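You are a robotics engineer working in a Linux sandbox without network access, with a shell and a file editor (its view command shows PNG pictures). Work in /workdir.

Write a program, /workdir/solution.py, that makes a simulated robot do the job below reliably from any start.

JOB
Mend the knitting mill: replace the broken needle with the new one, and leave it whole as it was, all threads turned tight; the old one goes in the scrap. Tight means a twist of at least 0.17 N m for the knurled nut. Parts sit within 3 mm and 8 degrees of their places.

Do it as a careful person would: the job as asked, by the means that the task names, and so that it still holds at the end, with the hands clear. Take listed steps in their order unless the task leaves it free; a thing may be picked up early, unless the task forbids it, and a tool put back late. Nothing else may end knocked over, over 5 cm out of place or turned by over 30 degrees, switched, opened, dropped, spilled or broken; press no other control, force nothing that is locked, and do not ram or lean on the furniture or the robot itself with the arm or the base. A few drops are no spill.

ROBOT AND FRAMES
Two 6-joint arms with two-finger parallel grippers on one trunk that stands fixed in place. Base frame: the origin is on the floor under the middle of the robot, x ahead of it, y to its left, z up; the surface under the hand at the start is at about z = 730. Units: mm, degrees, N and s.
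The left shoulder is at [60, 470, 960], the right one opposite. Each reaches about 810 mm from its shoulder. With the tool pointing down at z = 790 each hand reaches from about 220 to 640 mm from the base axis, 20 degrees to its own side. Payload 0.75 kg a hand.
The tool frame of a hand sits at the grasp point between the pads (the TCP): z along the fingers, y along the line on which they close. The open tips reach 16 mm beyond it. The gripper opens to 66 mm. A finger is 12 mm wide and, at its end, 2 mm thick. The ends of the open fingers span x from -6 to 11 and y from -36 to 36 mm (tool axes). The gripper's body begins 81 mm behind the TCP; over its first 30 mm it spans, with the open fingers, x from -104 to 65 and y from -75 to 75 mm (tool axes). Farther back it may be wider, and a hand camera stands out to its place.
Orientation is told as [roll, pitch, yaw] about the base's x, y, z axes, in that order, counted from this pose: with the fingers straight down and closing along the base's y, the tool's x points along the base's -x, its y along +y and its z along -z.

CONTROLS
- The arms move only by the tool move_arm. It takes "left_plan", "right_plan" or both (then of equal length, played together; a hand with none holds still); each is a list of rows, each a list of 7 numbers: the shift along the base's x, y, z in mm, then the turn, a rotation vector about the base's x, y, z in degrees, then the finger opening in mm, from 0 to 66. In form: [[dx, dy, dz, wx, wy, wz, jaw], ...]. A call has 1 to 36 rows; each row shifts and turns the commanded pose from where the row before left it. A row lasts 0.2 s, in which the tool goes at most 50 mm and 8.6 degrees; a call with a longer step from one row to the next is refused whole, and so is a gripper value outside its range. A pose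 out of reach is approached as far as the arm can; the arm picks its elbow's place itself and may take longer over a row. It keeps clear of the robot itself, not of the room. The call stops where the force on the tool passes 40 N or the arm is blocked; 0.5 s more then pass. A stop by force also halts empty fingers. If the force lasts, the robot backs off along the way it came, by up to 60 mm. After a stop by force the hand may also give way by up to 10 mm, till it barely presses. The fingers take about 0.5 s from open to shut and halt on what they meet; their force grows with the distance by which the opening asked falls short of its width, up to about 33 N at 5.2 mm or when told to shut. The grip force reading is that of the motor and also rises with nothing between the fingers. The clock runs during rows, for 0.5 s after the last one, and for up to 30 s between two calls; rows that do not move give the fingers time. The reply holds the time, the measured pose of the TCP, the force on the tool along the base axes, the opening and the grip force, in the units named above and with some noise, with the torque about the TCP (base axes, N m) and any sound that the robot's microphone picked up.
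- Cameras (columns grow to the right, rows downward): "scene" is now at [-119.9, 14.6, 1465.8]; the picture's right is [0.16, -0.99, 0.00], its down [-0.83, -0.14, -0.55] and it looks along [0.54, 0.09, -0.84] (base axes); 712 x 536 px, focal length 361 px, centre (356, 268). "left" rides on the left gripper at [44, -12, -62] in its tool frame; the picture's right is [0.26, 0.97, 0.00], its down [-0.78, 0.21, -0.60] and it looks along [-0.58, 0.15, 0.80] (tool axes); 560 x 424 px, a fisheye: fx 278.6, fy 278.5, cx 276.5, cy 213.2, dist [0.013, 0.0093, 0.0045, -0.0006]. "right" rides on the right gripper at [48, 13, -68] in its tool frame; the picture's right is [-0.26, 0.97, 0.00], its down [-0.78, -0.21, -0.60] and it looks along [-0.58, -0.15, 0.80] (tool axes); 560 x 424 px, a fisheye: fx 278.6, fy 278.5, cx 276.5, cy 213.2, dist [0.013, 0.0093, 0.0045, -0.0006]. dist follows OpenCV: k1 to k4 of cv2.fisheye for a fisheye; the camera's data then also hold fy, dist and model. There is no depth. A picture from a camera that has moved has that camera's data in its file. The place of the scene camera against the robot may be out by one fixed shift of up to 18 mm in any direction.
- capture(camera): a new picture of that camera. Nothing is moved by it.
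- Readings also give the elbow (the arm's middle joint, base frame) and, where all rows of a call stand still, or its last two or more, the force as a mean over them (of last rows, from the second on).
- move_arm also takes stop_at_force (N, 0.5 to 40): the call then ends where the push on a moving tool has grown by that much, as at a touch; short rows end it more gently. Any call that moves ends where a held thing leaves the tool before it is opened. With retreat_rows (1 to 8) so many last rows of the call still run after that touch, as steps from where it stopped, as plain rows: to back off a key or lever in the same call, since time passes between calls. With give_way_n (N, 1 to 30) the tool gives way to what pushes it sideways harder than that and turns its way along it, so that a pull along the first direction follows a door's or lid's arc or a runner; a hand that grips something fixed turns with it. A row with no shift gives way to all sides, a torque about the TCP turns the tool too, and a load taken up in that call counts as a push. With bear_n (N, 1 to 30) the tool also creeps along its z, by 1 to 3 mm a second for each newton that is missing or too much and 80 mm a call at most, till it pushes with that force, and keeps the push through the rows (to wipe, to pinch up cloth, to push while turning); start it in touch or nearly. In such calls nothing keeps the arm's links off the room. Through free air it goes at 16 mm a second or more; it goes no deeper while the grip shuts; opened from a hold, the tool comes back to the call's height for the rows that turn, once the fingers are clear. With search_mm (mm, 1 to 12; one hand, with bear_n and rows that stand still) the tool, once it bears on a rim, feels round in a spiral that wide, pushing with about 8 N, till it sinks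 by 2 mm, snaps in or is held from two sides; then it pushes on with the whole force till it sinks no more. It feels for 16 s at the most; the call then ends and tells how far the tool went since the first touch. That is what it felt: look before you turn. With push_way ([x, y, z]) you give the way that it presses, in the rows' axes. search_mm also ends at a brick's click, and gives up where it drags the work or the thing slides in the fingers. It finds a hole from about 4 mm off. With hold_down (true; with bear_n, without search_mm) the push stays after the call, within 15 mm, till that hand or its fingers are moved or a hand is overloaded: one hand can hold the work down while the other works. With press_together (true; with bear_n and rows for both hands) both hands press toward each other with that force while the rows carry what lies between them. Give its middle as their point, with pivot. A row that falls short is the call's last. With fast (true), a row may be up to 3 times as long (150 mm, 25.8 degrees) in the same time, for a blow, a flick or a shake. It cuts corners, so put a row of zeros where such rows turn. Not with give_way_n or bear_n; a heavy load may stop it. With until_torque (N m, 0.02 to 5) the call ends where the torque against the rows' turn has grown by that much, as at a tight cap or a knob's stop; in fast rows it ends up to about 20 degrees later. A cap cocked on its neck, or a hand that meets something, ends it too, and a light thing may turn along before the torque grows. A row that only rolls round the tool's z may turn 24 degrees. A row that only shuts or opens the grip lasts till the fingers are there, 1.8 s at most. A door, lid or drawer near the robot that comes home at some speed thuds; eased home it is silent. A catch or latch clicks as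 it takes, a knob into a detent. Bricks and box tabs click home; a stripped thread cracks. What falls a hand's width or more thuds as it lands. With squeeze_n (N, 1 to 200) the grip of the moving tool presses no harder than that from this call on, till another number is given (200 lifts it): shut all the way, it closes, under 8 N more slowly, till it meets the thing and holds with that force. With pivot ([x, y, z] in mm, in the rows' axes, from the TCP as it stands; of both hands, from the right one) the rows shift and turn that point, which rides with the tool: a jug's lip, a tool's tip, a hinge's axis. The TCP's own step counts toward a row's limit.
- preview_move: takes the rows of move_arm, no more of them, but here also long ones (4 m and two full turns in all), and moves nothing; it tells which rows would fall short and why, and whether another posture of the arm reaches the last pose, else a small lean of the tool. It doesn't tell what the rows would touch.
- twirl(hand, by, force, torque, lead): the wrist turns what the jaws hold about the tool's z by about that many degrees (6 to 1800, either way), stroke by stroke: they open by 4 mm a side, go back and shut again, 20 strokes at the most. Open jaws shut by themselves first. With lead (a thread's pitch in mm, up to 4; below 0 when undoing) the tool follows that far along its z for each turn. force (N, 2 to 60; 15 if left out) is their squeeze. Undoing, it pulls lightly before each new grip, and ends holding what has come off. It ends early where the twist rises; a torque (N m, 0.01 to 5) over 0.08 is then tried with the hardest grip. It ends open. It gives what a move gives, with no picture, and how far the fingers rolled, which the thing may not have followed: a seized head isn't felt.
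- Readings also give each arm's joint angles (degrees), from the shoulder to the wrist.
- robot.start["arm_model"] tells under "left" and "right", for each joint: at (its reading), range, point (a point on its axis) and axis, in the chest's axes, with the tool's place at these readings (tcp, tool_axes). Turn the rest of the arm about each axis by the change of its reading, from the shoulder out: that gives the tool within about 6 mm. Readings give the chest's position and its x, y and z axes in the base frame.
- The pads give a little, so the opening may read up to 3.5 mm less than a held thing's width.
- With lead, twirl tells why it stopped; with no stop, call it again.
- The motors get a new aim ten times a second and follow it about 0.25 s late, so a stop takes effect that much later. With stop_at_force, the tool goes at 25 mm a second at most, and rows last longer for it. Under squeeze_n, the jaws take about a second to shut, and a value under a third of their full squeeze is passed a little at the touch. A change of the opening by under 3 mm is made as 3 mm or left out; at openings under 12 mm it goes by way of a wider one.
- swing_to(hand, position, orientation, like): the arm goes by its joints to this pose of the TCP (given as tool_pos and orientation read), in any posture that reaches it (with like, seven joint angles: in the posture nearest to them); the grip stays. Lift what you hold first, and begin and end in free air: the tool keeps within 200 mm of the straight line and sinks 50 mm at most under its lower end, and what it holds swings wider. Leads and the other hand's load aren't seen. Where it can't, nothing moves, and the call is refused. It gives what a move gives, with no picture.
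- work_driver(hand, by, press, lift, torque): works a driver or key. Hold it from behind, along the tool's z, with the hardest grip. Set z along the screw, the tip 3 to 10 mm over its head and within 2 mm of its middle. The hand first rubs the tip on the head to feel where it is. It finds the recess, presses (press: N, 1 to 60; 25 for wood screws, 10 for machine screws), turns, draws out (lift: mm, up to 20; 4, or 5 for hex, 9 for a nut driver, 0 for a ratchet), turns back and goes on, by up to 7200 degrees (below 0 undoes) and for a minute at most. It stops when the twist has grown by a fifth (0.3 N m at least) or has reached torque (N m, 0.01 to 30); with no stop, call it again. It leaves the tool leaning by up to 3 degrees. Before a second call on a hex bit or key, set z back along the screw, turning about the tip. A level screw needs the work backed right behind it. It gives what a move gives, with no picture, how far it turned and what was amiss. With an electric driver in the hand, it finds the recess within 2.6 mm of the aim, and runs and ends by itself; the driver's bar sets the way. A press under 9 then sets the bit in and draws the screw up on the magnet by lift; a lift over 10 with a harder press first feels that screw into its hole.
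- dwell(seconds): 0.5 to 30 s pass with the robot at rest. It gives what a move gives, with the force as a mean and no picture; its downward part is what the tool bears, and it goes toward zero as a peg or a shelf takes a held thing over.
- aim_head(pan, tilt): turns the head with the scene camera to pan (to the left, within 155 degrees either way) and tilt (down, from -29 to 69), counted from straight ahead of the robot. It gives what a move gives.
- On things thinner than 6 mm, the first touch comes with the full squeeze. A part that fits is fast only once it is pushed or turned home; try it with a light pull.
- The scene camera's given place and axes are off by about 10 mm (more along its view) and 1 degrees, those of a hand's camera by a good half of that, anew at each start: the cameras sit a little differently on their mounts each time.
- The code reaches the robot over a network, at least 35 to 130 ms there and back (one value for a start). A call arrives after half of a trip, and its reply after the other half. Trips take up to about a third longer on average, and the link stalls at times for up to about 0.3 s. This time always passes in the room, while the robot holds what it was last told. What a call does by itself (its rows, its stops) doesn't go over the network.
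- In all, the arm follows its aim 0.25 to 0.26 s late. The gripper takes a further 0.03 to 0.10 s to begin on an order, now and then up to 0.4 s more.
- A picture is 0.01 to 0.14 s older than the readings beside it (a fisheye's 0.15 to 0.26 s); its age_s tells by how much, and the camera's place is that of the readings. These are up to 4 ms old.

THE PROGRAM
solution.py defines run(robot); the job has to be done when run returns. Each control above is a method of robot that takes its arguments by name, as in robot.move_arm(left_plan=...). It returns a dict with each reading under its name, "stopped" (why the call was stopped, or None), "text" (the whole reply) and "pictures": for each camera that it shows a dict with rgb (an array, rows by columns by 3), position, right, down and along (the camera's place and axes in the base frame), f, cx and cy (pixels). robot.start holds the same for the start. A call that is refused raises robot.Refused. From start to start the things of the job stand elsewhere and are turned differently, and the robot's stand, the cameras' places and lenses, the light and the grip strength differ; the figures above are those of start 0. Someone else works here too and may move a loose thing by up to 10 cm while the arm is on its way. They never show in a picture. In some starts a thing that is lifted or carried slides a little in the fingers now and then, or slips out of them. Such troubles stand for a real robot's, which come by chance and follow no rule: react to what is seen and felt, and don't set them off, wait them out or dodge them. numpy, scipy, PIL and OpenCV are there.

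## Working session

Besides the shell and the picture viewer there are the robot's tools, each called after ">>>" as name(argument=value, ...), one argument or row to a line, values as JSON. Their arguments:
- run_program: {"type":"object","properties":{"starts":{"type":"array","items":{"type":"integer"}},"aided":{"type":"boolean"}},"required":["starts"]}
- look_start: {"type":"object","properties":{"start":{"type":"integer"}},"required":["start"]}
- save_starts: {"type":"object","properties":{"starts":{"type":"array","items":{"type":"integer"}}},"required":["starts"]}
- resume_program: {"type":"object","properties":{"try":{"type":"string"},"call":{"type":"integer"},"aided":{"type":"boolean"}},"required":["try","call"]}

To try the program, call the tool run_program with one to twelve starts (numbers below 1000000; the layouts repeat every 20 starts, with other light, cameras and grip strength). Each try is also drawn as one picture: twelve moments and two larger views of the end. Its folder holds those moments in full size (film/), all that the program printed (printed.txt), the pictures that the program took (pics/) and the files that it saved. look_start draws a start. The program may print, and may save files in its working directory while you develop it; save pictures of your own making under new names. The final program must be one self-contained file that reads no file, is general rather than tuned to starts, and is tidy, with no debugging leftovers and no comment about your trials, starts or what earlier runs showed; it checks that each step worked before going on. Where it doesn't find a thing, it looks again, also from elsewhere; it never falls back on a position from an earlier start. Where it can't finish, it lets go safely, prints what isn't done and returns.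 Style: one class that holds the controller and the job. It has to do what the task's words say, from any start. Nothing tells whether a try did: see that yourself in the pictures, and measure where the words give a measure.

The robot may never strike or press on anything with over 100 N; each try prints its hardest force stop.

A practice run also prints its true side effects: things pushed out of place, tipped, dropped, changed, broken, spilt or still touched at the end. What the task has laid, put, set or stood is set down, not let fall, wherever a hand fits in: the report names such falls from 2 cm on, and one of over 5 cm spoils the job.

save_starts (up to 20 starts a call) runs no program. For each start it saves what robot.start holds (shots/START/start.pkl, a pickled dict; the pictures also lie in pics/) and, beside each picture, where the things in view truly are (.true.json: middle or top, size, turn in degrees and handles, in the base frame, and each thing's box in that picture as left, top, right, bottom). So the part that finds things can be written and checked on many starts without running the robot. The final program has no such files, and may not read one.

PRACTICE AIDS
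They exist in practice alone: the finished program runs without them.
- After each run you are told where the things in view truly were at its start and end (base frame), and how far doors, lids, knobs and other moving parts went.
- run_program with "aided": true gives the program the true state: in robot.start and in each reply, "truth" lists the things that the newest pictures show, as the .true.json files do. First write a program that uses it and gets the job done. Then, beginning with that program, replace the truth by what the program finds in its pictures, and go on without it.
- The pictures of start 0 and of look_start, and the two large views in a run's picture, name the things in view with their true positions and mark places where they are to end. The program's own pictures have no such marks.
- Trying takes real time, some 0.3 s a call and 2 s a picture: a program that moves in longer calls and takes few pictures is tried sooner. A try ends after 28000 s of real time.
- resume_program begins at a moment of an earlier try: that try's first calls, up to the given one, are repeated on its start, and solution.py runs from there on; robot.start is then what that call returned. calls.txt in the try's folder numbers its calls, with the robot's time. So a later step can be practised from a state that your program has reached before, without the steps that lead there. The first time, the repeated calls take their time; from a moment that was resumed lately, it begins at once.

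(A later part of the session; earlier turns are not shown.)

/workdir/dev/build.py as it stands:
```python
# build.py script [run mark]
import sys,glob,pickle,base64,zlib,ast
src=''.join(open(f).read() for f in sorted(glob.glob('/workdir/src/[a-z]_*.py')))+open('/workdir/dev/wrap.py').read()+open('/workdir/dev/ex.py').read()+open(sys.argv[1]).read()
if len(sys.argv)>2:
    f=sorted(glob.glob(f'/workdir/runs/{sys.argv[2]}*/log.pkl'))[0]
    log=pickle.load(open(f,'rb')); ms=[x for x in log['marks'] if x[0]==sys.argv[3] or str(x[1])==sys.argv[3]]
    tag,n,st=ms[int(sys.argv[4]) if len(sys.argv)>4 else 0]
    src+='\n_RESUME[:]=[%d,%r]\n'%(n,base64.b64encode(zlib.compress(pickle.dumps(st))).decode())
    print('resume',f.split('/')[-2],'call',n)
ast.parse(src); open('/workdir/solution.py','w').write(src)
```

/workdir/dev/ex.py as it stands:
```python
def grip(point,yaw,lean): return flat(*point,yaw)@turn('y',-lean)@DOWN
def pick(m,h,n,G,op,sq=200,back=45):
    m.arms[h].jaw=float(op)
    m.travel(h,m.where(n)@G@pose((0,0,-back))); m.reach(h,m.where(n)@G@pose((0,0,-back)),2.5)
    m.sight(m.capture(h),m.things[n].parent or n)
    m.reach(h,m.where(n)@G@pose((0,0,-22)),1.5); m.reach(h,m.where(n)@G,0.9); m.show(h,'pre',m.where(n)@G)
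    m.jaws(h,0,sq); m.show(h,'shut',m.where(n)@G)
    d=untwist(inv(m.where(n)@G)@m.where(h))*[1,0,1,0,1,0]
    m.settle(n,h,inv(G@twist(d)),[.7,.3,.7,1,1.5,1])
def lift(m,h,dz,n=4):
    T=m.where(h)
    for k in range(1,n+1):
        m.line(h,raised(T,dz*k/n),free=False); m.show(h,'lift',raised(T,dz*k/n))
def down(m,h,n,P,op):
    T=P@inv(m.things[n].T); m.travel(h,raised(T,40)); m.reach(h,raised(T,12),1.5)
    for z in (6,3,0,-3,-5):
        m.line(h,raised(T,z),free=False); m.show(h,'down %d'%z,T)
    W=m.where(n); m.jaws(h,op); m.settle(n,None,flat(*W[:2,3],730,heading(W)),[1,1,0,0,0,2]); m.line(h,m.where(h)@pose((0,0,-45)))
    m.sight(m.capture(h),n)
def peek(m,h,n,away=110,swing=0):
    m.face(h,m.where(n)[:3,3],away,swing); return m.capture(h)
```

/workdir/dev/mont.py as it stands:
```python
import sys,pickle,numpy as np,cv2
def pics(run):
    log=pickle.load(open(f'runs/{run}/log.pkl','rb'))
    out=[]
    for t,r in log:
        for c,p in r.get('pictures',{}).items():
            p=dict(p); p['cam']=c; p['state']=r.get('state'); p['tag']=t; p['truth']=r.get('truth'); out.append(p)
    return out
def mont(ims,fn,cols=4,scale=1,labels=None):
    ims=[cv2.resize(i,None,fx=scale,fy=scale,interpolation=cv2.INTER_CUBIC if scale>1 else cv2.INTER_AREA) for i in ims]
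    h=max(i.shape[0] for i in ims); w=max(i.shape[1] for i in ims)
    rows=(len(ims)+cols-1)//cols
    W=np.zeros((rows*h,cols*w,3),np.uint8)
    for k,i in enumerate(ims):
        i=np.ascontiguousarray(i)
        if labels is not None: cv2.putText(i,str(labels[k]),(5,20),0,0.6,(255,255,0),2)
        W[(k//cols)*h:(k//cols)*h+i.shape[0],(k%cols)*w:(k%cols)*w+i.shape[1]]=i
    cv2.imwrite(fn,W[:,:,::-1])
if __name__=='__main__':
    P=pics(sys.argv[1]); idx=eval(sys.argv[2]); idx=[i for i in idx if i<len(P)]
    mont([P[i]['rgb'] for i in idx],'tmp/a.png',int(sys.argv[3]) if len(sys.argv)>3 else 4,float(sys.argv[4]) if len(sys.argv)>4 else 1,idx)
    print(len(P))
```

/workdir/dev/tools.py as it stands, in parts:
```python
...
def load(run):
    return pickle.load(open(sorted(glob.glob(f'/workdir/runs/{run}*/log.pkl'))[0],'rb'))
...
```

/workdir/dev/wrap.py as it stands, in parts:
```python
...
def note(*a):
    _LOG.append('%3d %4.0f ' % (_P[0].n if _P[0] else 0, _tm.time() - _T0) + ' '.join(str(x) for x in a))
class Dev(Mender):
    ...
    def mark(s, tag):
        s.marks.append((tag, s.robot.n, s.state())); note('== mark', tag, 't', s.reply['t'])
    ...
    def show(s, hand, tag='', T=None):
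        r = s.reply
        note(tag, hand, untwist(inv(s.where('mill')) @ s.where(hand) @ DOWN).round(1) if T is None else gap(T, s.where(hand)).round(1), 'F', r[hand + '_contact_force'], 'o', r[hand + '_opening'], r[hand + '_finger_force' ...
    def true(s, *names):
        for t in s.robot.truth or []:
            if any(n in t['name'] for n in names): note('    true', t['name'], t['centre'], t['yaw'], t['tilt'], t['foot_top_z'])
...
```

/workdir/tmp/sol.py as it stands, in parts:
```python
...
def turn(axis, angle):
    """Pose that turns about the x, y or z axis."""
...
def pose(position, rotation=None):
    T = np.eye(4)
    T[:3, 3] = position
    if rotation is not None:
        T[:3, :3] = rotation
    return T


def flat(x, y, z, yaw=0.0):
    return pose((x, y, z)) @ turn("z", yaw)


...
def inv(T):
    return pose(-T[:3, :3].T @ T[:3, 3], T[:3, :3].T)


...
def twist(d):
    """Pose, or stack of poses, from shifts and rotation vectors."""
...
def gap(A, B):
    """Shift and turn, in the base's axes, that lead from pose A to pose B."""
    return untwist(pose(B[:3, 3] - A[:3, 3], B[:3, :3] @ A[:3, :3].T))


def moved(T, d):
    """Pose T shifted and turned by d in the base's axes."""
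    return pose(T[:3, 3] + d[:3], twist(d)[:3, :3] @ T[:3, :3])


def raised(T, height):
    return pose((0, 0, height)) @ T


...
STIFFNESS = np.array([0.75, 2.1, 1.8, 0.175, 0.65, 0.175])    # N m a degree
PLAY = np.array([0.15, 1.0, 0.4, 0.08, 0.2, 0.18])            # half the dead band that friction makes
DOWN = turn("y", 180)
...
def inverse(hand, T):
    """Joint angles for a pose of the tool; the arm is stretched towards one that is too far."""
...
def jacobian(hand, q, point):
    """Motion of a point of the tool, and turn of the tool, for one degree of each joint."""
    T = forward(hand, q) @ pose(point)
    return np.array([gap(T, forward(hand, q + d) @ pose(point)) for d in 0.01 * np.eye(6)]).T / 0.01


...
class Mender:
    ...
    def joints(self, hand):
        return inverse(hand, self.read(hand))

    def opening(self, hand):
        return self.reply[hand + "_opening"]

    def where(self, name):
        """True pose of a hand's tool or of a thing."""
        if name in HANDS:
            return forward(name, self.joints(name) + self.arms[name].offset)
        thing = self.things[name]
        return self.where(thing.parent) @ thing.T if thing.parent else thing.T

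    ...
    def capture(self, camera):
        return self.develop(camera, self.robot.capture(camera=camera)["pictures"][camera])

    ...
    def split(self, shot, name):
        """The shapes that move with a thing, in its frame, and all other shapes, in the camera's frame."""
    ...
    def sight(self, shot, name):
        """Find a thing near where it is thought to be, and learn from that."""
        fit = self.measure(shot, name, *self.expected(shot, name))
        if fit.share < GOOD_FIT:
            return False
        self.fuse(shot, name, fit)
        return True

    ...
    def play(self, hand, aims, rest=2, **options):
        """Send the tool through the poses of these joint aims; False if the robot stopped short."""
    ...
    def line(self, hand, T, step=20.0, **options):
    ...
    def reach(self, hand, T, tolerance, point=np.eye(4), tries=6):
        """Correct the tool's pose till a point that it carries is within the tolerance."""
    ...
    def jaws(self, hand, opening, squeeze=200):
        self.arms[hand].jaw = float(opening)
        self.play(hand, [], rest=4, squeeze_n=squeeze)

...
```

```bash
cd /workdir && cat > dev/s3.py <<'E'
def script(m):
    h='left'
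    T=m.where(h); G=inv(T)@m.where('guide')@pose((0,0,10))
    for F,amp in ((4,1.5),(6,2.5),(7,4)):
        z=gap(T,m.where(h))[2]
        C=raised(T@G,z+3)
        path=[inverse(h,C@twist([0,0,0,amp*np.cos(a),amp*np.sin(a),0])@inv(G)) for a in np.linspace(0,4*np.pi,17)]+[inverse(h,C@inv(G))]
        m.arms[h].way[:]=0
        flex=F*jacobian(h,path[-1],np.zeros(3))[2]*0.18/np.pi/STIFFNESS
        m.play(h,[q-m.arms[h].offset+m.arms[h].sag+flex+PLAY*[0,-1,0,0,0,0] for q in path]); m.show(h,'wiggle %d'%F,T)
        m.capture('right'); m.true('mill','guide')
E
python dev/build.py dev/s3.py 012 gripped
```

```text
resume 012_start0 call 29
```

>>> resume_program(
  try="012_start0",
  call=29,
  aided=true,
)

```text
start 0: the program ran to its end; ended at 87 s after 6 calls; force stops 0; side effects: mill guide is still touched; picture: runs/013_start0/film.png
truly, at the start (base frame, mm): knitting mill middle [319.0, 18.0, 779.0], turned -95.0 degrees; needle middle [311.0, -35.0, 816.0], turned -95.0 degrees; needle middle [339.0, -30.0, 816.0], turned -65.0 degrees; needle middle [360.0, -12.0, 816.0], turned -35.0 degrees; needle middle [369.0, 14.0, 816.0], turned -5.0 degrees; needle middle [364.0, 42.0, 816.0], turned 25.0 degrees; needle middle [346.0, 63.0, 816.0], turned 55.0 degrees; needle middle [320.0, 72.0, 816.0], turned 85.0 degrees; needle middle [292.0, 67.0, 816.0], turned 115.0 degrees; needle middle [473.0, -269.0, 774.0], turned -82.0 degrees; needle middle [262.0, 23.0, 816.0], turned 175.0 degrees; needle middle [267.0, -5.0, 816.0], turned -155.0 degrees; needle middle [285.0, -26.0, 816.0], turned -125.0 degrees; needle ring middle [315.0, 19.0, 828.0], turned -95.0 degrees; yarn guide middle [397.0, 12.0, 825.0], turned -95.0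 degrees; knurled nut middle [323.0, 112.0, 830.0], turned -95.0 degrees
truly, at the end (base frame, mm): knitting mill middle [325.0, 15.0, 779.0], turned -96.0 degrees; needle middle [316.0, -38.0, 816.0], turned -96.0 degrees; needle middle [343.0, -33.0, 816.0], turned -66.0 degrees; needle middle [365.0, -16.0, 816.0], turned -36.0 degrees; needle middle [376.0, 10.0, 816.0], turned -7.0 degrees; needle middle [371.0, 38.0, 816.0], turned 24.0 degrees; needle middle [353.0, 60.0, 816.0], turned 54.0 degrees; needle middle [327.0, 69.0, 816.0], turned 84.0 degrees; needle middle [300.0, 66.0, 816.0], turned 111.0 degrees; needle middle [473.0, -269.0, 774.0], turned -82.0 degrees; needle middle [268.0, 22.0, 816.0], turned 174.0 degrees; needle middle [273.0, -6.0, 816.0], turned -156.0 degrees; needle middle [289.0, -28.0, 816.0], turned -126.0 degrees; needle ring middle [322.0, 16.0, 828.0], turned -96.0 degrees; yarn guide middle [409.0, 6.0, 930.0], turned -95.0 degrees; knurled nut middle [332.0, 109.0, 830.0], turned -96.0 degrees
```

```bash
cd /workdir && cat runs/013*/notes.txt | cut -c1-200
```

```text
 30   61 wiggle 4 left [ 6.2 -6.1 29.7 -1.6 -3.  -0.4] F [7.4, -12.5, 0.2] o 14.8 33.4 e [ 0.17 -0.37 -1.46 -0.63  0.9   0.58]
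 31   62     true knitting mill [325.0, 15.0, 779.0] -96.0 0 [730.0, 829.0]
 31   62     true yarn guide [405.0, 5.0, 853.0] -96.0 6 [819.0, 887.0]
 32   68 wiggle 6 left [ 8.4 -6.6 72.8 -2.5 -4.3 -0.6] F [6.3, -10.4, 2.2] o 14.8 33.0 e [ 0.19  0.03 -1.35 -0.44  0.74  0.37]
 33   69     true knitting mill [325.0, 15.0, 779.0] -96.0 0 [730.0, 829.0]
 33   69     true yarn guide [408.0, 4.0, 890.0] -95.0 12 [855.0, 926.0]
 34   75 wiggle 7 left [  9.1  -4.4 112.9  -2.   -4.4  -0.8] F [8.7, -17.6, 1.7] o 14.8 32.6 e [ 0.11 -0.84 -1.18 -0.15  0.75 -0.27]
 35   76     true knitting mill [325.0, 15.0, 779.0] -96.0 0 [730.0, 829.0]
 35   76     true yarn guide [409.0, 6.0, 930.0] -95.0 12 [895.0, 965.0]
```

```bash
cd /workdir && cat > dev/s3.py <<'E'
def script(m):
    h='left'
    m.jaws(h,30); m.jaws(h,0,6); m.show(h,'light')
    T=m.where(h); G=inv(T)@m.where('guide')@pose((0,0,10))
    for k in range(6):
        z=gap(T,m.where(h))[2]
        if z>7: break
        m.line(h,raised(T,z+5),push=-1.5*k,free=False); m.show(h,'pull %d'%k,T)
        m.capture('right'); m.true('guide')
    m.jaws(h,30);  m.capture('right'); m.true('mill','guide')
E
python dev/build.py dev/s3.py 012 gripped
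```

```text
resume 012_start0 call 29
```

>>> resume_program(
  try="012_start0",
  call=29,
  aided=true,
)

```text
start 0: the program ran to its end; ended at 85 s after 14 calls; force stops 0; side effects: none; picture: runs/014_start0/film.png
truly, at the start (base frame, mm): knitting mill middle [319.0, 18.0, 779.0], turned -95.0 degrees; needle middle [311.0, -35.0, 816.0], turned -95.0 degrees; needle middle [339.0, -30.0, 816.0], turned -65.0 degrees; needle middle [360.0, -12.0, 816.0], turned -35.0 degrees; needle middle [369.0, 14.0, 816.0], turned -5.0 degrees; needle middle [364.0, 42.0, 816.0], turned 25.0 degrees; needle middle [346.0, 63.0, 816.0], turned 55.0 degrees; needle middle [320.0, 72.0, 816.0], turned 85.0 degrees; needle middle [292.0, 67.0, 816.0], turned 115.0 degrees; needle middle [473.0, -269.0, 774.0], turned -82.0 degrees; needle middle [262.0, 23.0, 816.0], turned 175.0 degrees; needle middle [267.0, -5.0, 816.0], turned -155.0 degrees; needle middle [285.0, -26.0, 816.0], turned -125.0 degrees; needle ring middle [315.0, 19.0, 828.0], turned -95.0 degrees; yarn guide middle [397.0, 12.0, 825.0], turned -95.0 degrees; knurled nut middle [323.0, 112.0, 830.0], turned -95.0 degrees
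truly, at the end (base frame, mm): knitting mill middle [322.0, 18.0, 779.0], turned -95.0 degrees; needle middle [315.0, -36.0, 816.0], turned -95.0 degrees; needle middle [342.0, -31.0, 816.0], turned -65.0 degrees; needle middle [363.0, -13.0, 816.0], turned -35.0 degrees; needle middle [373.0, 13.0, 816.0], turned -5.0 degrees; needle middle [368.0, 41.0, 816.0], turned 25.0 degrees; needle middle [350.0, 62.0, 816.0], turned 55.0 degrees; needle middle [324.0, 72.0, 816.0], turned 85.0 degrees; needle middle [296.0, 67.0, 816.0], turned 115.0 degrees; needle middle [473.0, -269.0, 774.0], turned -82.0 degrees; needle middle [265.0, 23.0, 816.0], turned 175.0 degrees; needle middle [270.0, -5.0, 816.0], turned -155.0 degrees; needle middle [288.0, -26.0, 816.0], turned -125.0 degrees; needle ring middle [319.0, 18.0, 828.0], turned -95.0 degrees; yarn guide middle [400.0, 11.0, 825.0], turned -95.0 degrees; knurled nut middle [327.0, 112.0, 830.0], turned -95.0 degrees
```

```bash
cd /workdir && cat runs/014*/notes.txt | cut -c1-200
```

```text
 31   30 light left [ 97.9  -0.4 117.5  -0.2 -25.3   0.2] F [-7.5, 14.1, 1.4] o 15.5 5.8 e [-0.22  0.74 -1.96 -0.24  1.4   0.23]
 32   35 pull 0 left [-0.1  1.5  0.3  0.4  0.2  0.3] F [5.2, -8.3, -9.1] o 15.5 5.8 e [-0.33 -1.65 -2.05 -0.26  1.4   0.38]
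 33   36     true yarn guide [397.0, 13.0, 825.0] -94.0 0 [794.0, 856.0]
 34   41 pull 1 left [-1.1 -0.2  2.7  0.6 -0.2  0. ] F [11.8, -16.8, -9.2] o 15.5 5.8 e [-0.01 -2.07 -1.94 -0.13  0.83  0.42]
 35   42     true yarn guide [396.0, 12.0, 827.0] -95.0 1 [796.0, 858.0]
 36   47 pull 2 left [-1.4  0.3  3.5  0.6 -0.2 -0.3] F [6.6, -14.3, -12.0] o 15.5 5.9 e [ 0.25 -2.43 -1.84  0.42  0.81  0.3 ]
 37   48     true yarn guide [395.0, 12.0, 828.0] -95.0 1 [796.0, 859.0]
 38   53 pull 3 left [-1.2 -1.6  6.7  0.7 -0.5 -0.6] F [5.9, -16.3, -14.3] o 15.5 6.1 e [ 0.43 -2.9  -2.39  0.74  0.79  0.12]
 39   54     true yarn guide [396.0, 10.0, 830.0] -95.0 2 [798.0, 862.0]
 40   58 pull 4 left [-0.7 -0.4  7.1  1.1 -0.5 -0.6] F [4.9, -10.9, -17.6] o 15.5 5.9 e [ 0.4  -3.56 -2.01  1.01  0.77  0.2 ]
 41   60     true yarn guide [396.0, 11.0, 830.0] -95.0 2 [799.0, 862.0]
 43   64     true knitting mill [322.0, 18.0, 779.0] -95.0 0 [730.0, 829.0]
 43   64     true yarn guide [400.0, 11.0, 825.0] -95.0 0 [794.0, 856.0]
```

View /workdir/runs/010_start0/film.png

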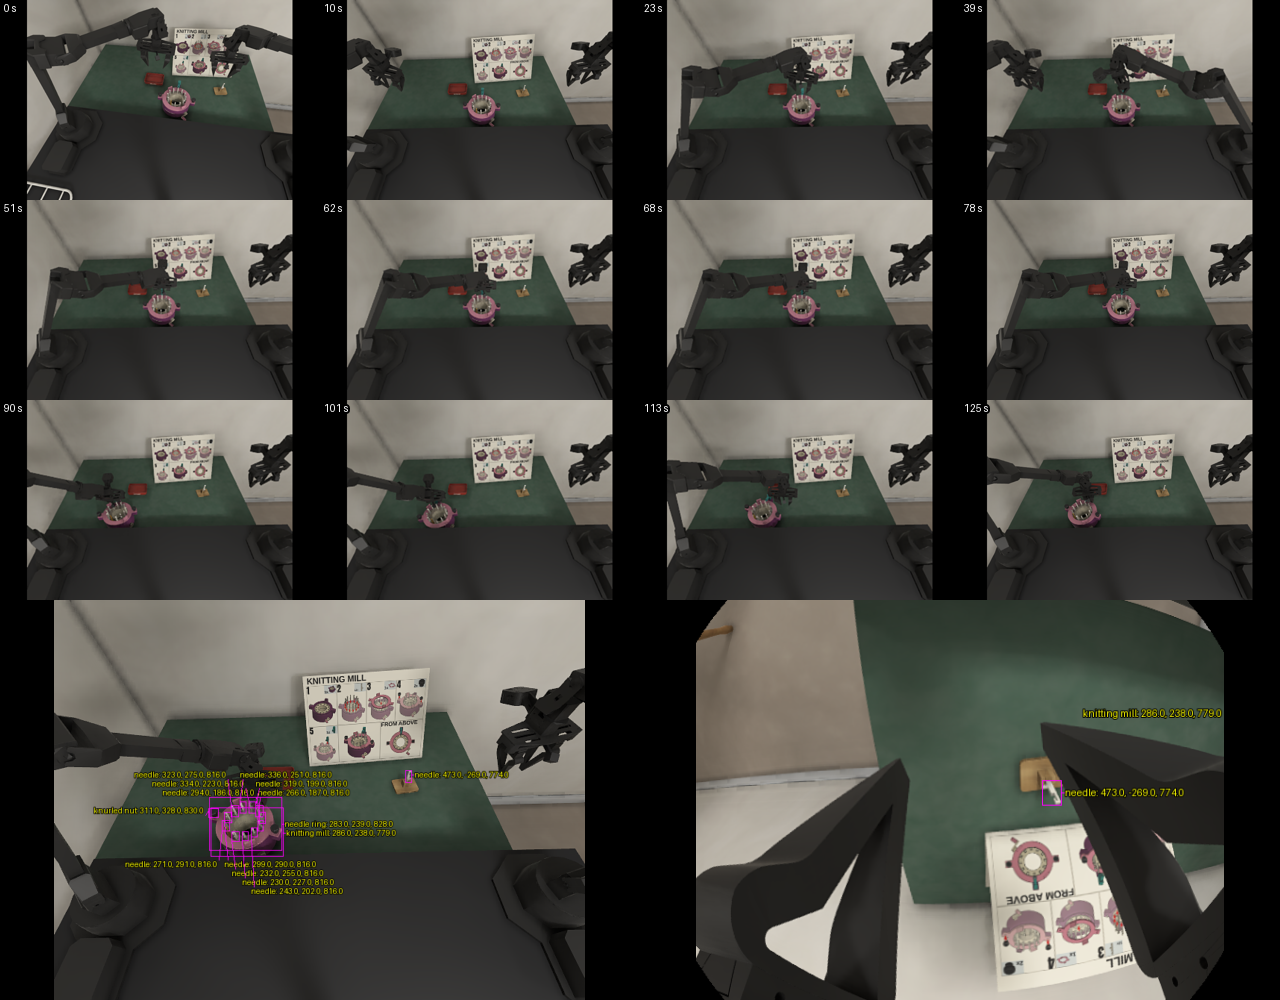

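```bash
cd /workdir && cat > tmp/t.py <<'E'
import sys; sys.path.insert(0,'/workdir/dev')
from tools import *
for run,rng in (('010',range(28,43)),('012',range(28,44)),('014',range(30,44)),('013',range(30,36))):
    print(run)
    for n,name,kw,r in load(run)['calls']:
        if n in rng and name=='move_arm' and 'left_plan' in kw: print(n,r['left_tool_pos'],r['left_contact_force'],r['left_moment'],r['left_joint angles'],{k:v for k,v in r.items() if 'mean' in k})
E
python tmp/t.py
```

```text
010
28 [409.9, 14.0, 849.1] [-0.6, 1.5, -7.1] [-0.32, -0.1, -0.08] [58.2, 41.6, 0.0, 70.1, -20.2, 55.1, 66.4] {'left_mean force': [0.28, 1.11, -7.32], 'right_mean force': [10.42, 3.95, 5.23]}
29 [410.2, 14.1, 849.2] [2.7, -5.0, -0.7] [0.37, -0.09, 0.21] [58.1, 41.6, 0.0, 70.1, -20.0, 55.1, 66.1] {'left_mean force': [2.21, -3.41, -1.25], 'right_mean force': [10.02, 4.29, 4.98]}
30 [409.0, 14.8, 850.4] [-1.3, 4.5, -6.6] [-0.51, -0.38, -0.08] [58.1, 41.6, 0.0, 69.7, -19.7, 56.0, 65.9] {'left_mean force': [0.37, 1.62, -5.88], 'right_mean force': [10.06, 4.25, 5.26]}
31 [408.1, 15.4, 851.4] [-1.4, 1.9, -13.8] [-0.55, -0.5, -0.09] [58.2, 41.5, 0.0, 69.4, -19.5, 56.7, 65.7] {'left_mean force': [-0.34, 2.43, -11.75], 'right_mean force': [10.31, 4.42, 5.21]}
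32 [408.1, 15.5, 851.6] [5.1, -10.7, -13.8] [-0.43, -0.48, 0.0] [58.1, 41.5, 0.0, 69.4, -19.4, 56.7, 65.5] {'left_mean force': [5.65, -10.07, -13.92], 'right_mean force': [10.02, 4.49, 5.32]}
33 [406.6, 16.1, 853.7] [1.3, -3.2, -16.0] [-0.53, -0.52, 0.06] [58.1, 41.3, 0.0, 69.2, -18.8, 57.5, 65.2] {'left_mean force': [1.27, -3.33, -16.4], 'right_mean force': [10.37, 4.46, 4.81]}
34 [405.7, 16.2, 857.6] [-0.6, -1.7, -18.1] [-0.61, -0.52, -0.08] [58.1, 41.2, 0.0, 68.5, -18.5, 58.7, 64.6] {'left_mean force': [-0.89, -2.05, -17.15], 'right_mean force': [10.09, 4.33, 4.73]}
35 [405.1, 15.9, 858.8] [2.4, -8.7, -17.6] [-0.51, -0.41, -0.01] [58.2, 41.2, 0.0, 68.3, -18.4, 59.1, 64.5] {'left_mean force': [1.63, -5.68, -18.05], 'right_mean force': [10.02, 4.04, 5.09]}
36 [404.8, 15.7, 861.3] [1.1, -5.1, -19.8] [-0.63, -0.48, -0.03] [58.2, 41.2, 0.0, 67.7, -18.2, 59.9, 64.0] {'left_mean force': [0.38, -4.82, -19.21], 'right_mean force': [9.88, 4.27, 4.92]}
37 [404.8, 16.1, 863.0] [12.1, -23.7, -16.7] [-0.03, -0.12, 0.16] [58.2, 41.2, 0.0, 67.3, -17.9, 60.6, 63.6] {'left_mean force': [7.73, -18.17, -18.05], 'right_mean force': [10.35, 4.52, 4.81]}
40 [398.9, 18.3, 873.9] [4.3, -11.2, -21.3] [-0.73, -0.53, 0.09] [58.2, 41.2, 0.0, 64.7, -16.0, 65.6, 61.8] {'left_mean force': [4.3, -11.25, -20.63], 'right_mean force': [9.81, 4.08, 4.99]}
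41 [355.2, 293.3, 853.3] [15.2, -15.6, 7.7] [0.31, 0.25, 0.56] [37.4, 1.5, 0.0, 136.8, -31.1, 22.2, 71.4] {'left_mean force': [14.92, -16.22, 7.37], 'right_mean force': [10.02, 4.08, 4.93]}
42 [359.5, 285.3, 836.6] [-0.1, -0.4, -0.3] [0.23, -0.38, 0.25] [38.2, 5.3, 0.0, 137.5, -43.0, 17.2, 83.0] {'left_mean force': [7.22, -13.55, 37.32], 'right_mean force': [10.03, 4.57, 5.29]}
012
28 [412.0, 14.9, 847.3] [-2.0, 4.3, 1.3] [0.07, 0.2, 0.0] [57.9, 41.6, 0.0, 70.5, -20.2, 54.4, 66.3] {'left_mean force': [-2.58, 5.13, 1.36], 'right_mean force': [10.27, 4.21, 5.16]}
30 [410.8, 15.0, 849.1] [-1.0, 2.7, -7.5] [-0.17, 0.01, 0.07] [57.9, 41.6, 0.0, 70.0, -19.9, 55.2, 66.2] {'left_mean force': [-3.73, 7.41, -8.1], 'right_mean force': [-6.91, -5.66, 5.44]}
32 [410.9, 14.7, 849.2] [9.0, -17.9, -8.0] [0.17, 0.44, 0.22] [58.0, 41.6, 0.0, 70.0, -20.0, 55.2, 66.2] {'left_mean force': [8.26, -15.43, -7.72], 'right_mean force': [-7.44, -5.88, 5.77]}
34 [410.9, 14.3, 849.7] [8.9, -18.7, -11.4] [0.02, 0.54, 0.11] [58.2, 41.6, 0.0, 70.1, -20.6, 55.0, 66.3] {'left_mean force': [6.7, -15.27, -11.27], 'right_mean force': [-7.26, -6.0, 5.75]}
36 [410.9, 12.6, 851.4] [-0.5, -3.0, -16.7] [-0.6, 0.03, -0.11] [58.4, 41.5, 0.0, 70.0, -21.2, 55.0, 66.2] {'left_mean force': [0.8, -4.99, -15.78], 'right_mean force': [-7.31, -5.64, 5.22]}
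38 [412.3, 13.1, 852.2] [8.3, -19.8, -17.9] [-0.31, 0.41, 0.14] [58.4, 41.5, 0.0, 69.9, -21.7, 55.0, 66.3] {'left_mean force': [7.58, -18.08, -17.63], 'right_mean force': [-7.22, -6.04, 5.81]}
40 [416.5, 12.3, 857.2] [5.6, -11.5, -22.5] [-0.61, -0.24, -0.06] [58.3, 41.5, 0.0, 69.2, -22.6, 55.4, 65.9] {'left_mean force': [5.24, -12.27, -22.03], 'right_mean force': [-7.47, -5.81, 5.92]}
42 [421.1, 10.4, 864.1] [12.8, -22.5, -25.3] [-0.66, 0.2, -0.18] [58.4, 41.5, 0.0, 68.2, -23.7, 55.8, 65.5] {'left_mean force': [10.15, -20.07, -24.65], 'right_mean force': [-6.97, -5.77, 5.68]}
014
30 [411.7, 14.8, 847.0] [-8.8, 14.0, 0.8] [-0.22, -0.2, -0.12] [57.9, 41.6, 0.0, 70.5, -20.1, 54.4, 66.3] {'left_mean force': [-7.45, 12.58, 0.44], 'right_mean force': [-7.4, -6.21, 5.85]}
31 [411.7, 14.9, 847.2] [-7.5, 14.1, 1.4] [-0.39, -0.02, -0.02] [58.0, 41.6, 0.0, 70.5, -20.5, 54.4, 66.8] {'left_mean force': [-6.73, 11.8, 0.49], 'right_mean force': [-7.2, -5.95, 5.82]}
32 [411.5, 16.3, 847.4] [5.2, -8.3, -9.1] [0.03, -0.02, 0.05] [57.9, 41.6, 0.0, 70.3, -20.3, 55.0, 66.7] {'left_mean force': [3.16, -2.74, -8.38], 'right_mean force': [-7.18, -6.18, 5.28]}
34 [410.5, 14.7, 849.7] [11.8, -16.8, -9.2] [0.25, 0.34, 0.13] [58.2, 41.6, 0.0, 70.0, -20.7, 55.4, 66.7] {'left_mean force': [4.97, -7.15, -9.74], 'right_mean force': [-7.29, -5.72, 5.83]}
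36 [410.2, 15.2, 850.5] [6.6, -14.3, -12.0] [0.17, 0.23, 0.19] [58.2, 41.4, 0.0, 70.2, -20.7, 55.3, 66.4] {'left_mean force': [10.39, -19.45, -10.74], 'right_mean force': [-7.16, -6.0, 5.8]}
38 [410.4, 13.3, 853.7] [5.9, -16.3, -14.3] [0.28, 0.23, 0.11] [58.3, 41.4, 0.0, 69.6, -20.8, 55.7, 66.0] {'left_mean force': [3.2, -9.54, -14.79], 'right_mean force': [-7.26, -5.91, 5.99]}
40 [410.8, 14.5, 854.0] [4.9, -10.9, -17.6] [-0.44, 0.07, -0.01] [58.3, 41.4, 0.0, 69.6, -21.0, 56.1, 66.0] {'left_mean force': [3.51, -9.18, -17.31], 'right_mean force': [-7.08, -5.93, 5.4]}
42 [417.7, 13.0, 878.6] [1.3, -1.9, -7.0] [-0.1, 0.04, 0.01] [58.0, 39.2, 0.0, 69.3, -21.7, 56.1, 65.9] {'left_mean force': [1.28, -3.21, -8.9], 'right_mean force': [-7.49, -6.0, 5.73]}
013
30 [418.3, 9.1, 876.5] [7.4, -12.5, 0.2] [0.35, 0.03, 0.07] [58.2, 39.5, 0.0, 69.3, -22.2, 54.9, 66.7] {'left_mean force': [5.57, -10.11, 0.04], 'right_mean force': [-7.11, -6.12, 5.59]}
32 [420.3, 8.2, 919.4] [6.3, -10.4, 2.2] [0.36, 0.05, 0.07] [58.2, 36.2, 0.0, 67.1, -21.8, 58.5, 64.6] {'left_mean force': [4.67, -8.23, 2.48], 'right_mean force': [-7.38, -5.75, 5.58]}
34 [420.6, 9.7, 959.3] [8.7, -17.6, 1.7] [0.37, 0.06, 0.09] [58.2, 34.4, 0.0, 62.6, -20.6, 64.5, 61.2] {'left_mean force': [8.28, -14.37, 2.05], 'right_mean force': [-7.32, -5.67, 5.74]}
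```

```bash
cd /workdir && cat > dev/s3.py <<'E'
def script(m):
    h='left'
    T=m.where(h); G=inv(T)@m.where('guide')@pose((0,0,10))
    for dz,amp in ((0,1.2),(4,1.2),(8,1.2),(12,1.2),(16,1.2),(20,1.2),(24,1.2)):
        if gap(T,m.where(h))[2]>7: break
        C=raised(T@G,dz)
        path=[inverse(h,C@twist([0,0,0,amp*np.cos(a),amp*np.sin(a),0])@inv(G)) for a in np.linspace(0,4*np.pi,13)]+[inverse(h,C@inv(G))]
        m.play(h,[q-m.arms[h].offset+m.arms[h].sag for q in path]); m.show(h,'wiggle %d'%dz,T)
        m.capture('right'); m.true('mill','guide')
    m.jaws(h,30);  m.capture('right'); m.true('mill','guide'); m.show(h,'open',T)
E
python dev/build.py dev/s3.py 012 gripped
```

```text
resume 012_start0 call 29
```

>>> resume_program(
  try="012_start0",
  call=29,
  aided=true,
)

```text
start 0: the program ran to its end; ended at 90 s after 10 calls; force stops 0; side effects: none; picture: runs/015_start0/film.png
truly, at the start (base frame, mm): knitting mill middle [319.0, 18.0, 779.0], turned -95.0 degrees; needle middle [311.0, -35.0, 816.0], turned -95.0 degrees; needle middle [339.0, -30.0, 816.0], turned -65.0 degrees; needle middle [360.0, -12.0, 816.0], turned -35.0 degrees; needle middle [369.0, 14.0, 816.0], turned -5.0 degrees; needle middle [364.0, 42.0, 816.0], turned 25.0 degrees; needle middle [346.0, 63.0, 816.0], turned 55.0 degrees; needle middle [320.0, 72.0, 816.0], turned 85.0 degrees; needle middle [292.0, 67.0, 816.0], turned 115.0 degrees; needle middle [473.0, -269.0, 774.0], turned -82.0 degrees; needle middle [262.0, 23.0, 816.0], turned 175.0 degrees; needle middle [267.0, -5.0, 816.0], turned -155.0 degrees; needle middle [285.0, -26.0, 816.0], turned -125.0 degrees; needle ring middle [315.0, 19.0, 828.0], turned -95.0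 degrees; yarn guide middle [397.0, 12.0, 825.0], turned -95.0 degrees; knurled nut middle [323.0, 112.0, 830.0], turned -95.0 degrees
truly, at the end (base frame, mm): knitting mill middle [321.0, 19.0, 779.0], turned -95.0 degrees; needle middle [314.0, -35.0, 816.0], turned -95.0 degrees; needle middle [342.0, -30.0, 816.0], turned -65.0 degrees; needle middle [363.0, -12.0, 816.0], turned -35.0 degrees; needle middle [372.0, 15.0, 816.0], turned -5.0 degrees; needle middle [367.0, 42.0, 816.0], turned 26.0 degrees; needle middle [349.0, 63.0, 816.0], turned 55.0 degrees; needle middle [323.0, 73.0, 816.0], turned 85.0 degrees; needle middle [295.0, 68.0, 816.0], turned 115.0 degrees; needle middle [473.0, -269.0, 774.0], turned -82.0 degrees; needle middle [265.0, 23.0, 816.0], turned 175.0 degrees; needle middle [270.0, -4.0, 816.0], turned -155.0 degrees; needle middle [288.0, -26.0, 816.0], turned -125.0 degrees; needle ring middle [318.0, 19.0, 828.0], turned -95.0 degrees; yarn guide middle [399.0, 12.0, 825.0], turned -95.0 degrees; knurled nut middle [326.0, 113.0, 830.0], turned -95.0 degrees
```

```bash
cd /workdir && cat runs/015*/notes.txt | cut -c1-200
```

```text
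 30   34 wiggle 0 left [-1.9  1.8  2.   0.3  0.   0.4] F [-3.9, 6.4, -1.7] o 14.8 33.4 e [ 0.02  0.15 -1.79 -0.2   0.5   0.35]
 31   36     true knitting mill [318.0, 19.0, 780.0] -94.0 1 [729.0, 831.0]
 31   36     true yarn guide [395.0, 13.0, 827.0] -94.0 1 [796.0, 858.0]
 32   46 wiggle 4 left [-1.6  0.8  3.9  0.3  0.3  0.2] F [5.7, -9.1, -1.7] o 14.8 33.0 e [-0.03 -0.18 -1.55  0.    0.69  0.05]
 33   48     true knitting mill [318.0, 19.0, 781.0] -95.0 1 [729.0, 833.0]
 33   48     true yarn guide [395.0, 12.0, 828.0] -95.0 1 [797.0, 860.0]
 34   60 wiggle 8 left [-1.   2.1  4.5  0.6  0.2  0.5] F [7.4, -11.1, -3.4] o 14.8 33.2 e [-0.08 -0.51 -1.64 -0.26  0.73  0.49]
 35   61     true knitting mill [319.0, 19.0, 781.0] -94.0 1 [729.0, 833.0]
 35   61     true yarn guide [396.0, 14.0, 828.0] -94.0 1 [797.0, 860.0]
 36   72 wiggle 12 left [-2.6  1.1  8.6  0.7  0.3  0.2] F [5.5, -9.6, -2.6] o 14.8 33.3 e [ 0.09 -0.51 -1.57 -0.12  0.59  0.2 ]
 37   74     true knitting mill [319.0, 19.0, 782.0] -95.0 3 [728.0, 837.0]
 37   74     true yarn guide [395.0, 13.0, 831.0] -95.0 3 [799.0, 864.0]
 39   79     true knitting mill [321.0, 19.0, 779.0] -95.0 0 [730.0, 829.0]
 39   79     true yarn guide [399.0, 12.0, 825.0] -95.0 0 [794.0, 856.0]
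 39   79 open left [-2.5  1.1  8.6  0.7  0.3  0.1] F [-2.4, 5.5, -4.0] o 30.0 0.0 e [ 0.07 -0.5  -1.59 -0.1   0.64  0.08]
```

```bash
cd /workdir && cat > dev/s3.py <<'E'
def script(m):
    h,o='left','right'
    m.arms[o].jaw=0.
    P=lambda: m.where('mill')@turn('z',-22)@pose((69,0,90))@turn('z',22)@flat(0,0,0,110)@turn('y',-70)@turn('z',-45)@DOWN@pose((0,0,-16))
    m.line(o,raised(P(),30)@pose((0,0,-50))); m.sight(m.capture(o),'mill')
    m.reach(o,raised(P(),20),2); m.reach(o,raised(P(),6),1.5); m.show(o,'above',P())
    m.line(o,raised(P(),-2),push=6,free=False); m.show(o,'press',P()); m.capture(o); m.capture('scene'); m.true('mill','guide')
    m.line(o,raised(P(),-2),push=16,free=False); m.show(o,'press',P()); m.mark('held')
    T=m.where(h)
    for F in (0,2,4,6,8,10,13,16):
        z=gap(T,m.where(h))[2]
        if z>8: break
        m.line(h,raised(T,z+3),push=-F,free=False); m.show(h,'pull %d'%F,T)
        m.capture('scene'); m.true('mill','guide')
    m.jaws(h,30);  m.capture('scene'); m.true('mill','guide'); m.show(h,'open',T)
E
python dev/build.py dev/s3.py 012 gripped
```

```text
resume 012_start0 call 29
```

>>> resume_program(
  try="012_start0",
  call=29,
  aided=true,
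)

```text
start 0: the program ran to its end; ended at 88 s after 17 calls; force stops 1, the hardest at 53 N; side effects: none; picture: runs/016_start0/film.png
truly, at the start (base frame, mm): knitting mill middle [319.0, 18.0, 779.0], turned -95.0 degrees; needle middle [311.0, -35.0, 816.0], turned -95.0 degrees; needle middle [339.0, -30.0, 816.0], turned -65.0 degrees; needle middle [360.0, -12.0, 816.0], turned -35.0 degrees; needle middle [369.0, 14.0, 816.0], turned -5.0 degrees; needle middle [364.0, 42.0, 816.0], turned 25.0 degrees; needle middle [346.0, 63.0, 816.0], turned 55.0 degrees; needle middle [320.0, 72.0, 816.0], turned 85.0 degrees; needle middle [292.0, 67.0, 816.0], turned 115.0 degrees; needle middle [473.0, -269.0, 774.0], turned -82.0 degrees; needle middle [262.0, 23.0, 816.0], turned 175.0 degrees; needle middle [267.0, -5.0, 816.0], turned -155.0 degrees; needle middle [285.0, -26.0, 816.0], turned -125.0 degrees; needle ring middle [315.0, 19.0, 828.0], turned -95.0 degrees; yarn guide middle [397.0, 12.0, 825.0], turned -95.0 degrees; knurled nut middle [323.0, 112.0, 830.0], turned -95.0 degrees
truly, at the end (base frame, mm): knitting mill middle [321.0, 17.0, 779.0], turned -97.0 degrees; needle middle [311.0, -36.0, 816.0], turned -97.0 degrees; needle middle [339.0, -32.0, 816.0], turned -67.0 degrees; needle middle [361.0, -15.0, 816.0], turned -37.0 degrees; needle middle [371.0, 11.0, 816.0], turned -6.0 degrees; needle middle [367.0, 39.0, 816.0], turned 24.0 degrees; needle middle [349.0, 61.0, 816.0], turned 53.0 degrees; needle middle [323.0, 71.0, 816.0], turned 83.0 degrees; needle middle [296.0, 67.0, 816.0], turned 114.0 degrees; needle middle [473.0, -269.0, 774.0], turned -82.0 degrees; needle middle [264.0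, 23.0, 816.0], turned 173.0 degrees; needle middle [268.0, -4.0, 816.0], turned -156.0 degrees; needle middle [285.0, -26.0, 816.0], turned -127.0 degrees; needle ring middle [317.0, 17.0, 828.0], turned -97.0 degrees; yarn guide middle [399.0, 8.0, 826.0], turned -97.0 degrees; knurled nut middle [328.0, 111.0, 830.0], turned -97.0 degrees
```

```bash
cd /workdir && cat runs/016*/notes.txt | cut -c1-260
```

```text
 31   34 pic 0 right mill True 0.63 0.48 [ 1.4  1.7  0.5  0.3 -0.2 -0.1]
 34   47 above right [-0.3  1.3  7.4  0.4  0.1 -0.4] F [9.8, 7.6, 3.3] o 0.0 23.6 e [-0.18  0.26  0.32 -0.9  -1.05 -0.5 ]
 35   51 press right [-0.6  1.3  7.1  0.2 -1.1  0.7] F [-6.3, 1.3, 23.6] o 0.0 22.9 e [-0.27  2.87  0.53 -3.71 -1.97 -0.88]
 37   54     true knitting mill [319.0, 18.0, 779.0] -95.0 0 [730.0, 829.0]
 37   54     true yarn guide [397.0, 12.0, 825.0] -95.0 0 [794.0, 856.0]
 38   59   ! move_arm ['t: 82.0', 'stops so far: 1, the hardest at 53 N', 'stopped in row 3 (right hand): the force on the tool passed its limit at 53 N (the readings are from after the stop); the commanded pose is now the measured one']
 38   59 press right [-0.5  0.8  8.3 -0.3 -2.2  1.3] F [-3.3, -1.5, 2.0] o 0.0 23.4 e [0. 0. 0. 0. 0. 0.]
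 38   59 == mark held t 82.0
 39   62 pull 0 left [0.  0.3 0.2 0.1 0.1 0.1] F [3.5, -3.7, -9.9] o 14.8 32.8 e [-0.32 -1.47 -2.   -0.16  1.53  0.18]
 40   63     true knitting mill [319.0, 18.0, 779.0] -95.0 0 [730.0, 829.0]
 40   63     true yarn guide [397.0, 12.0, 825.0] -95.0 0 [794.0, 856.0]
 41   67 pull 2 left [-0.3  0.3  0.8  0.2  0.1  0. ] F [-0.2, 0.6, -15.1] o 14.8 33.2 e [-0.27 -2.   -2.33  0.52  1.29  0.18]
 42   68     true knitting mill [319.0, 18.0, 780.0] -95.0 0 [730.0, 830.0]
 42   68     true yarn guide [397.0, 12.0, 826.0] -95.0 0 [795.0, 857.0]
 43   73 pull 4 left [ 1.5 -4.  13.  -0.2 -1.4 -1.1] F [-2.2, -0.2, -9.7] o 14.8 32.6 e [ 0.06 -1.75 -2.29  0.25  1.27 -0.36]
 44   74     true knitting mill [321.0, 17.0, 779.0] -97.0 0 [730.0, 829.0]
 44   74     true yarn guide [398.0, 8.0, 838.0] -96.0 0 [807.0, 869.0]
 46   79     true knitting mill [321.0, 17.0, 779.0] -97.0 0 [730.0, 829.0]
 46   79     true yarn guide [399.0, 8.0, 826.0] -97.0 0 [795.0, 857.0]
 46   79 open left [ 4.7 -6.1 23.5 -1.3 -2.3 -1.2] F [3.9, -7.4, -5.0] o 30.0 0.1 e [-0.05 -0.86 -2.15 -0.13  1.64 -0.25]
```

```bash
cd /workdir && cat > dev/s3.py <<'E'
def script(m):
    for h,n,P in(('left','left nut',flat(330,220,730,0)),):
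        pick(m,h,n,grip((0,0,22),-50,0),40); z0=m.where(h)[2,3]; m.mark('nut gripped')
        m.capture(h); m.true('nut','mill')
        for k in range(6):
            m.reply=m.robot.twirl(hand=h,by=-540,lead=-1.0,force=30); m.show(h,'twirl %s %s'%(m.reply.get('fingers rolled'),m.reply.get('strokes')))
            note(m.reply['t'], m.reply['text'].split('\n')[-3:])
            m.capture(h); m.true('nut','mill')
            if m.opening(h)<24: break
        m.mark('nut off')
E
python dev/build.py dev/s3.py 010 survey
```

```text
resume 010_start0 call 15
```

>>> resume_program(
  try="010_start0",
  call=15,
  aided=true,
)

```text
start 0: the program ran to its end; ended at 137 s after 13 calls; force stops 0; side effects: mill ring is still touched; mill nut0 is still touched; picture: runs/017_start0/film.png
truly, at the start (base frame, mm): knitting mill middle [319.0, 18.0, 779.0], turned -95.0 degrees; needle middle [311.0, -35.0, 816.0], turned -95.0 degrees; needle middle [339.0, -30.0, 816.0], turned -65.0 degrees; needle middle [360.0, -12.0, 816.0], turned -35.0 degrees; needle middle [369.0, 14.0, 816.0], turned -5.0 degrees; needle middle [364.0, 42.0, 816.0], turned 25.0 degrees; needle middle [346.0, 63.0, 816.0], turned 55.0 degrees; needle middle [320.0, 72.0, 816.0], turned 85.0 degrees; needle middle [292.0, 67.0, 816.0], turned 115.0 degrees; needle middle [473.0, -269.0, 774.0], turned -82.0 degrees; needle middle [262.0, 23.0, 816.0], turned 175.0 degrees; needle middle [267.0, -5.0, 816.0], turned -155.0 degrees; needle middle [285.0, -26.0, 816.0], turned -125.0 degrees; needle ring middle [315.0, 19.0, 828.0], turned -95.0 degrees; yarn guide middle [397.0, 12.0, 825.0], turned -95.0 degrees; knurled nut middle [323.0, 112.0, 830.0],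 turned -95.0 degrees
truly, at the end (base frame, mm): knitting mill middle [316.0, 25.0, 779.0], turned -93.0 degrees; needle middle [309.0, -29.0, 816.0], turned -93.0 degrees; needle middle [337.0, -23.0, 816.0], turned -63.0 degrees; needle middle [358.0, -5.0, 816.0], turned -33.0 degrees; needle middle [366.0, 22.0, 816.0], turned -3.0 degrees; needle middle [361.0, 49.0, 816.0], turned 27.0 degrees; needle middle [342.0, 70.0, 816.0], turned 57.0 degrees; needle middle [315.0, 78.0, 816.0], turned 87.0 degrees; needle middle [288.0, 73.0, 816.0], turned 117.0 degrees; needle middle [473.0, -269.0, 774.0], turned -82.0 degrees; needle middle [259.0, 28.0, 816.0], turned 177.0 degrees; needle middle [265.0, 0.0, 816.0], turned -153.0 degrees; needle middle [283.0, -20.0, 816.0], turned -123.0 degrees; needle ring middle [312.0, 25.0, 828.0], turned -93.0 degrees; yarn guide middle [394.0, 20.0, 825.0], turned -93.0 degrees; knurled nut middle [318.0, 119.0, 831.0], turned 80.0 degrees
```

```bash
cd /workdir && cat runs/017*/notes.txt | cut -c1-300
```

```text
 18    8 pic 0 left mill True 0.69 0.64 [ 2.5 -0.7 -0.   0.   0.1  0. ]
 24   13 pre left [-0.  -0.7  1.1 -0.   0.   0. ] F [-0.2, -0.8, -8.6] o 40.3 0.0 e [-0.55 -1.08 -1.05  1.22 -0.14 -1.16]
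 25   16 shut left [ 0.2 -0.4  1.1 -0.   0.   0. ] F [2.5, -3.1, -1.4] o 21.5 32.8 e [-0.6  -1.06 -1.09  1.22 -0.13 -1.21]
 25   16 == mark nut gripped t 60.4
 26   17     true knitting mill [319.0, 18.0, 780.0] -95.0 0 [730.0, 829.0]
 26   17     true knurled nut [323.0, 112.0, 830.0] -95.0 0 [820.0, 841.0]
 27  129   ! twirl ['t: 137.0', 'fingers rolled: -151.0', 'strokes: 4', 'stopped: the grip shut on nothing']
 27  129 twirl -151.0 4 left [  3.2  89.1 105.9   0.1   4.4 129.7] F [-1.2, 0.7, 0.0] o 15.2 33.0 e [ -1.98  -1.92  -1.28   5.18   2.21 174.95]
 27  129 137.0 ['fingers rolled: -151.0', 'strokes: 4', 'stopped: the grip shut on nothing']
 28  130     true knitting mill [316.0, 25.0, 779.0] -93.0 0 [730.0, 829.0]
 28  130     true knurled nut [318.0, 119.0, 831.0] 80.0 0 [820.0, 841.0]
 28  130 == mark nut off t 137.0
```

```bash
cd /workdir && cat >> dev/ex.py <<'E'
def spin(m,h,angle,dz=0.,step=23.5):
    arm=m.arms[h]; n=int(abs(angle)/step)+1; rows=[]
    goal=raised(arm.command@turn('z',angle),dz); start=arm.command
    for k in range(1,n+1):
        row=gap(arm.command,raised(start@turn('z',angle*k/n),dz*k/n)).round(1); arm.command=moved(arm.command,row); rows.append([*row.tolist(),arm.jaw])
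    return rows
def still(m,h,n,jaw=None):
    if jaw is not None: m.arms[h].jaw=float(jaw)
    return [[0,0,0,0,0,0,m.arms[h].jaw]]*n
def send(m,h,rows,**k):
    m.reply=m.robot.move_arm(**{h+'_plan':rows},**k); m.show(h,'t%.0f q6 %.0f M %s'%(m.reply['t'],m.joints(h)[5],m.reply[h+'_moment']))
E
cat > dev/s3.py <<'E'
def script(m):
    h='left'
    q=m.joints(h)[5]
    send(m,h,still(m,h,1,32)+spin(m,h,150-q)+still(m,h,2)); m.capture(h)
    send(m,h,still(m,h,2,0))
    for k in range(4): send(m,h,spin(m,h,-1.0)+still(m,h,1))
    m.capture(h); m.true('nut','mill')
    for k in range(8):
        send(m,h,spin(m,h,-145-m.joints(h)[5],0.8)+still(m,h,1)); m.capture(h); m.true('nut','mill')
        m.mark('stroke %d'%k)
        send(m,h,still(m,h,1,32)+spin(m,h,295)+still(m,h,1)+still(m,h,1,0))
        if not 19<m.opening(h)<24: break
E
python dev/build.py dev/s3.py 017 "nut gripped"
```

```text
resume 017_start0 call 25
```

>>> resume_program(
  try="017_start0",
  call=25,
  aided=true,
)

```text
start 0: the program ran to its end; ended at 77 s after 11 calls; force stops 0; side effects: none; picture: runs/018_start0/film.png
truly, at the start (base frame, mm): knitting mill middle [319.0, 18.0, 779.0], turned -95.0 degrees; needle middle [311.0, -35.0, 816.0], turned -95.0 degrees; needle middle [339.0, -30.0, 816.0], turned -65.0 degrees; needle middle [360.0, -12.0, 816.0], turned -35.0 degrees; needle middle [369.0, 14.0, 816.0], turned -5.0 degrees; needle middle [364.0, 42.0, 816.0], turned 25.0 degrees; needle middle [346.0, 63.0, 816.0], turned 55.0 degrees; needle middle [320.0, 72.0, 816.0], turned 85.0 degrees; needle middle [292.0, 67.0, 816.0], turned 115.0 degrees; needle middle [473.0, -269.0, 774.0], turned -82.0 degrees; needle middle [262.0, 23.0,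 816.0], turned 175.0 degrees; needle middle [267.0, -5.0, 816.0], turned -155.0 degrees; needle middle [285.0, -26.0, 816.0], turned -125.0 degrees; needle ring middle [315.0, 19.0, 828.0], turned -95.0 degrees; yarn guide middle [397.0, 12.0, 825.0], turned -95.0 degrees; knurled nut middle [323.0, 112.0, 830.0], turned -95.0 degrees
truly, at the end (base frame, mm): knitting mill middle [321.0, 19.0, 779.0], turned -94.0 degrees; needle middle [315.0, -35.0, 816.0], turned -94.0 degrees; needle middle [342.0, -29.0, 816.0], turned -64.0 degrees; needle middle [363.0, -11.0, 816.0], turned -34.0 degrees; needle middle [372.0, 16.0, 816.0], turned -4.0 degrees; needle middle [367.0, 43.0, 816.0], turned 26.0 degrees; needle middle [348.0, 64.0, 816.0], turned 56.0 degrees; needle middle [322.0, 73.0, 816.0], turned 86.0 degrees; needle middle [294.0, 67.0, 816.0], turned 116.0 degrees; needle middle [473.0, -269.0, 774.0], turned -82.0 degrees; needle middle [264.0, 22.0, 816.0], turned 176.0 degrees; needle middle [270.0, -5.0, 816.0], turned -154.0 degrees; needle middle [288.0, -26.0, 816.0], turned -124.0 degrees; needle ring middle [318.0, 19.0, 828.0], turned -94.0 degrees; yarn guide middle [399.0, 14.0, 825.0], turned -94.0 degrees; knurled nut middle [324.0, 113.0, 831.0], turned 123.0 degrees
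```

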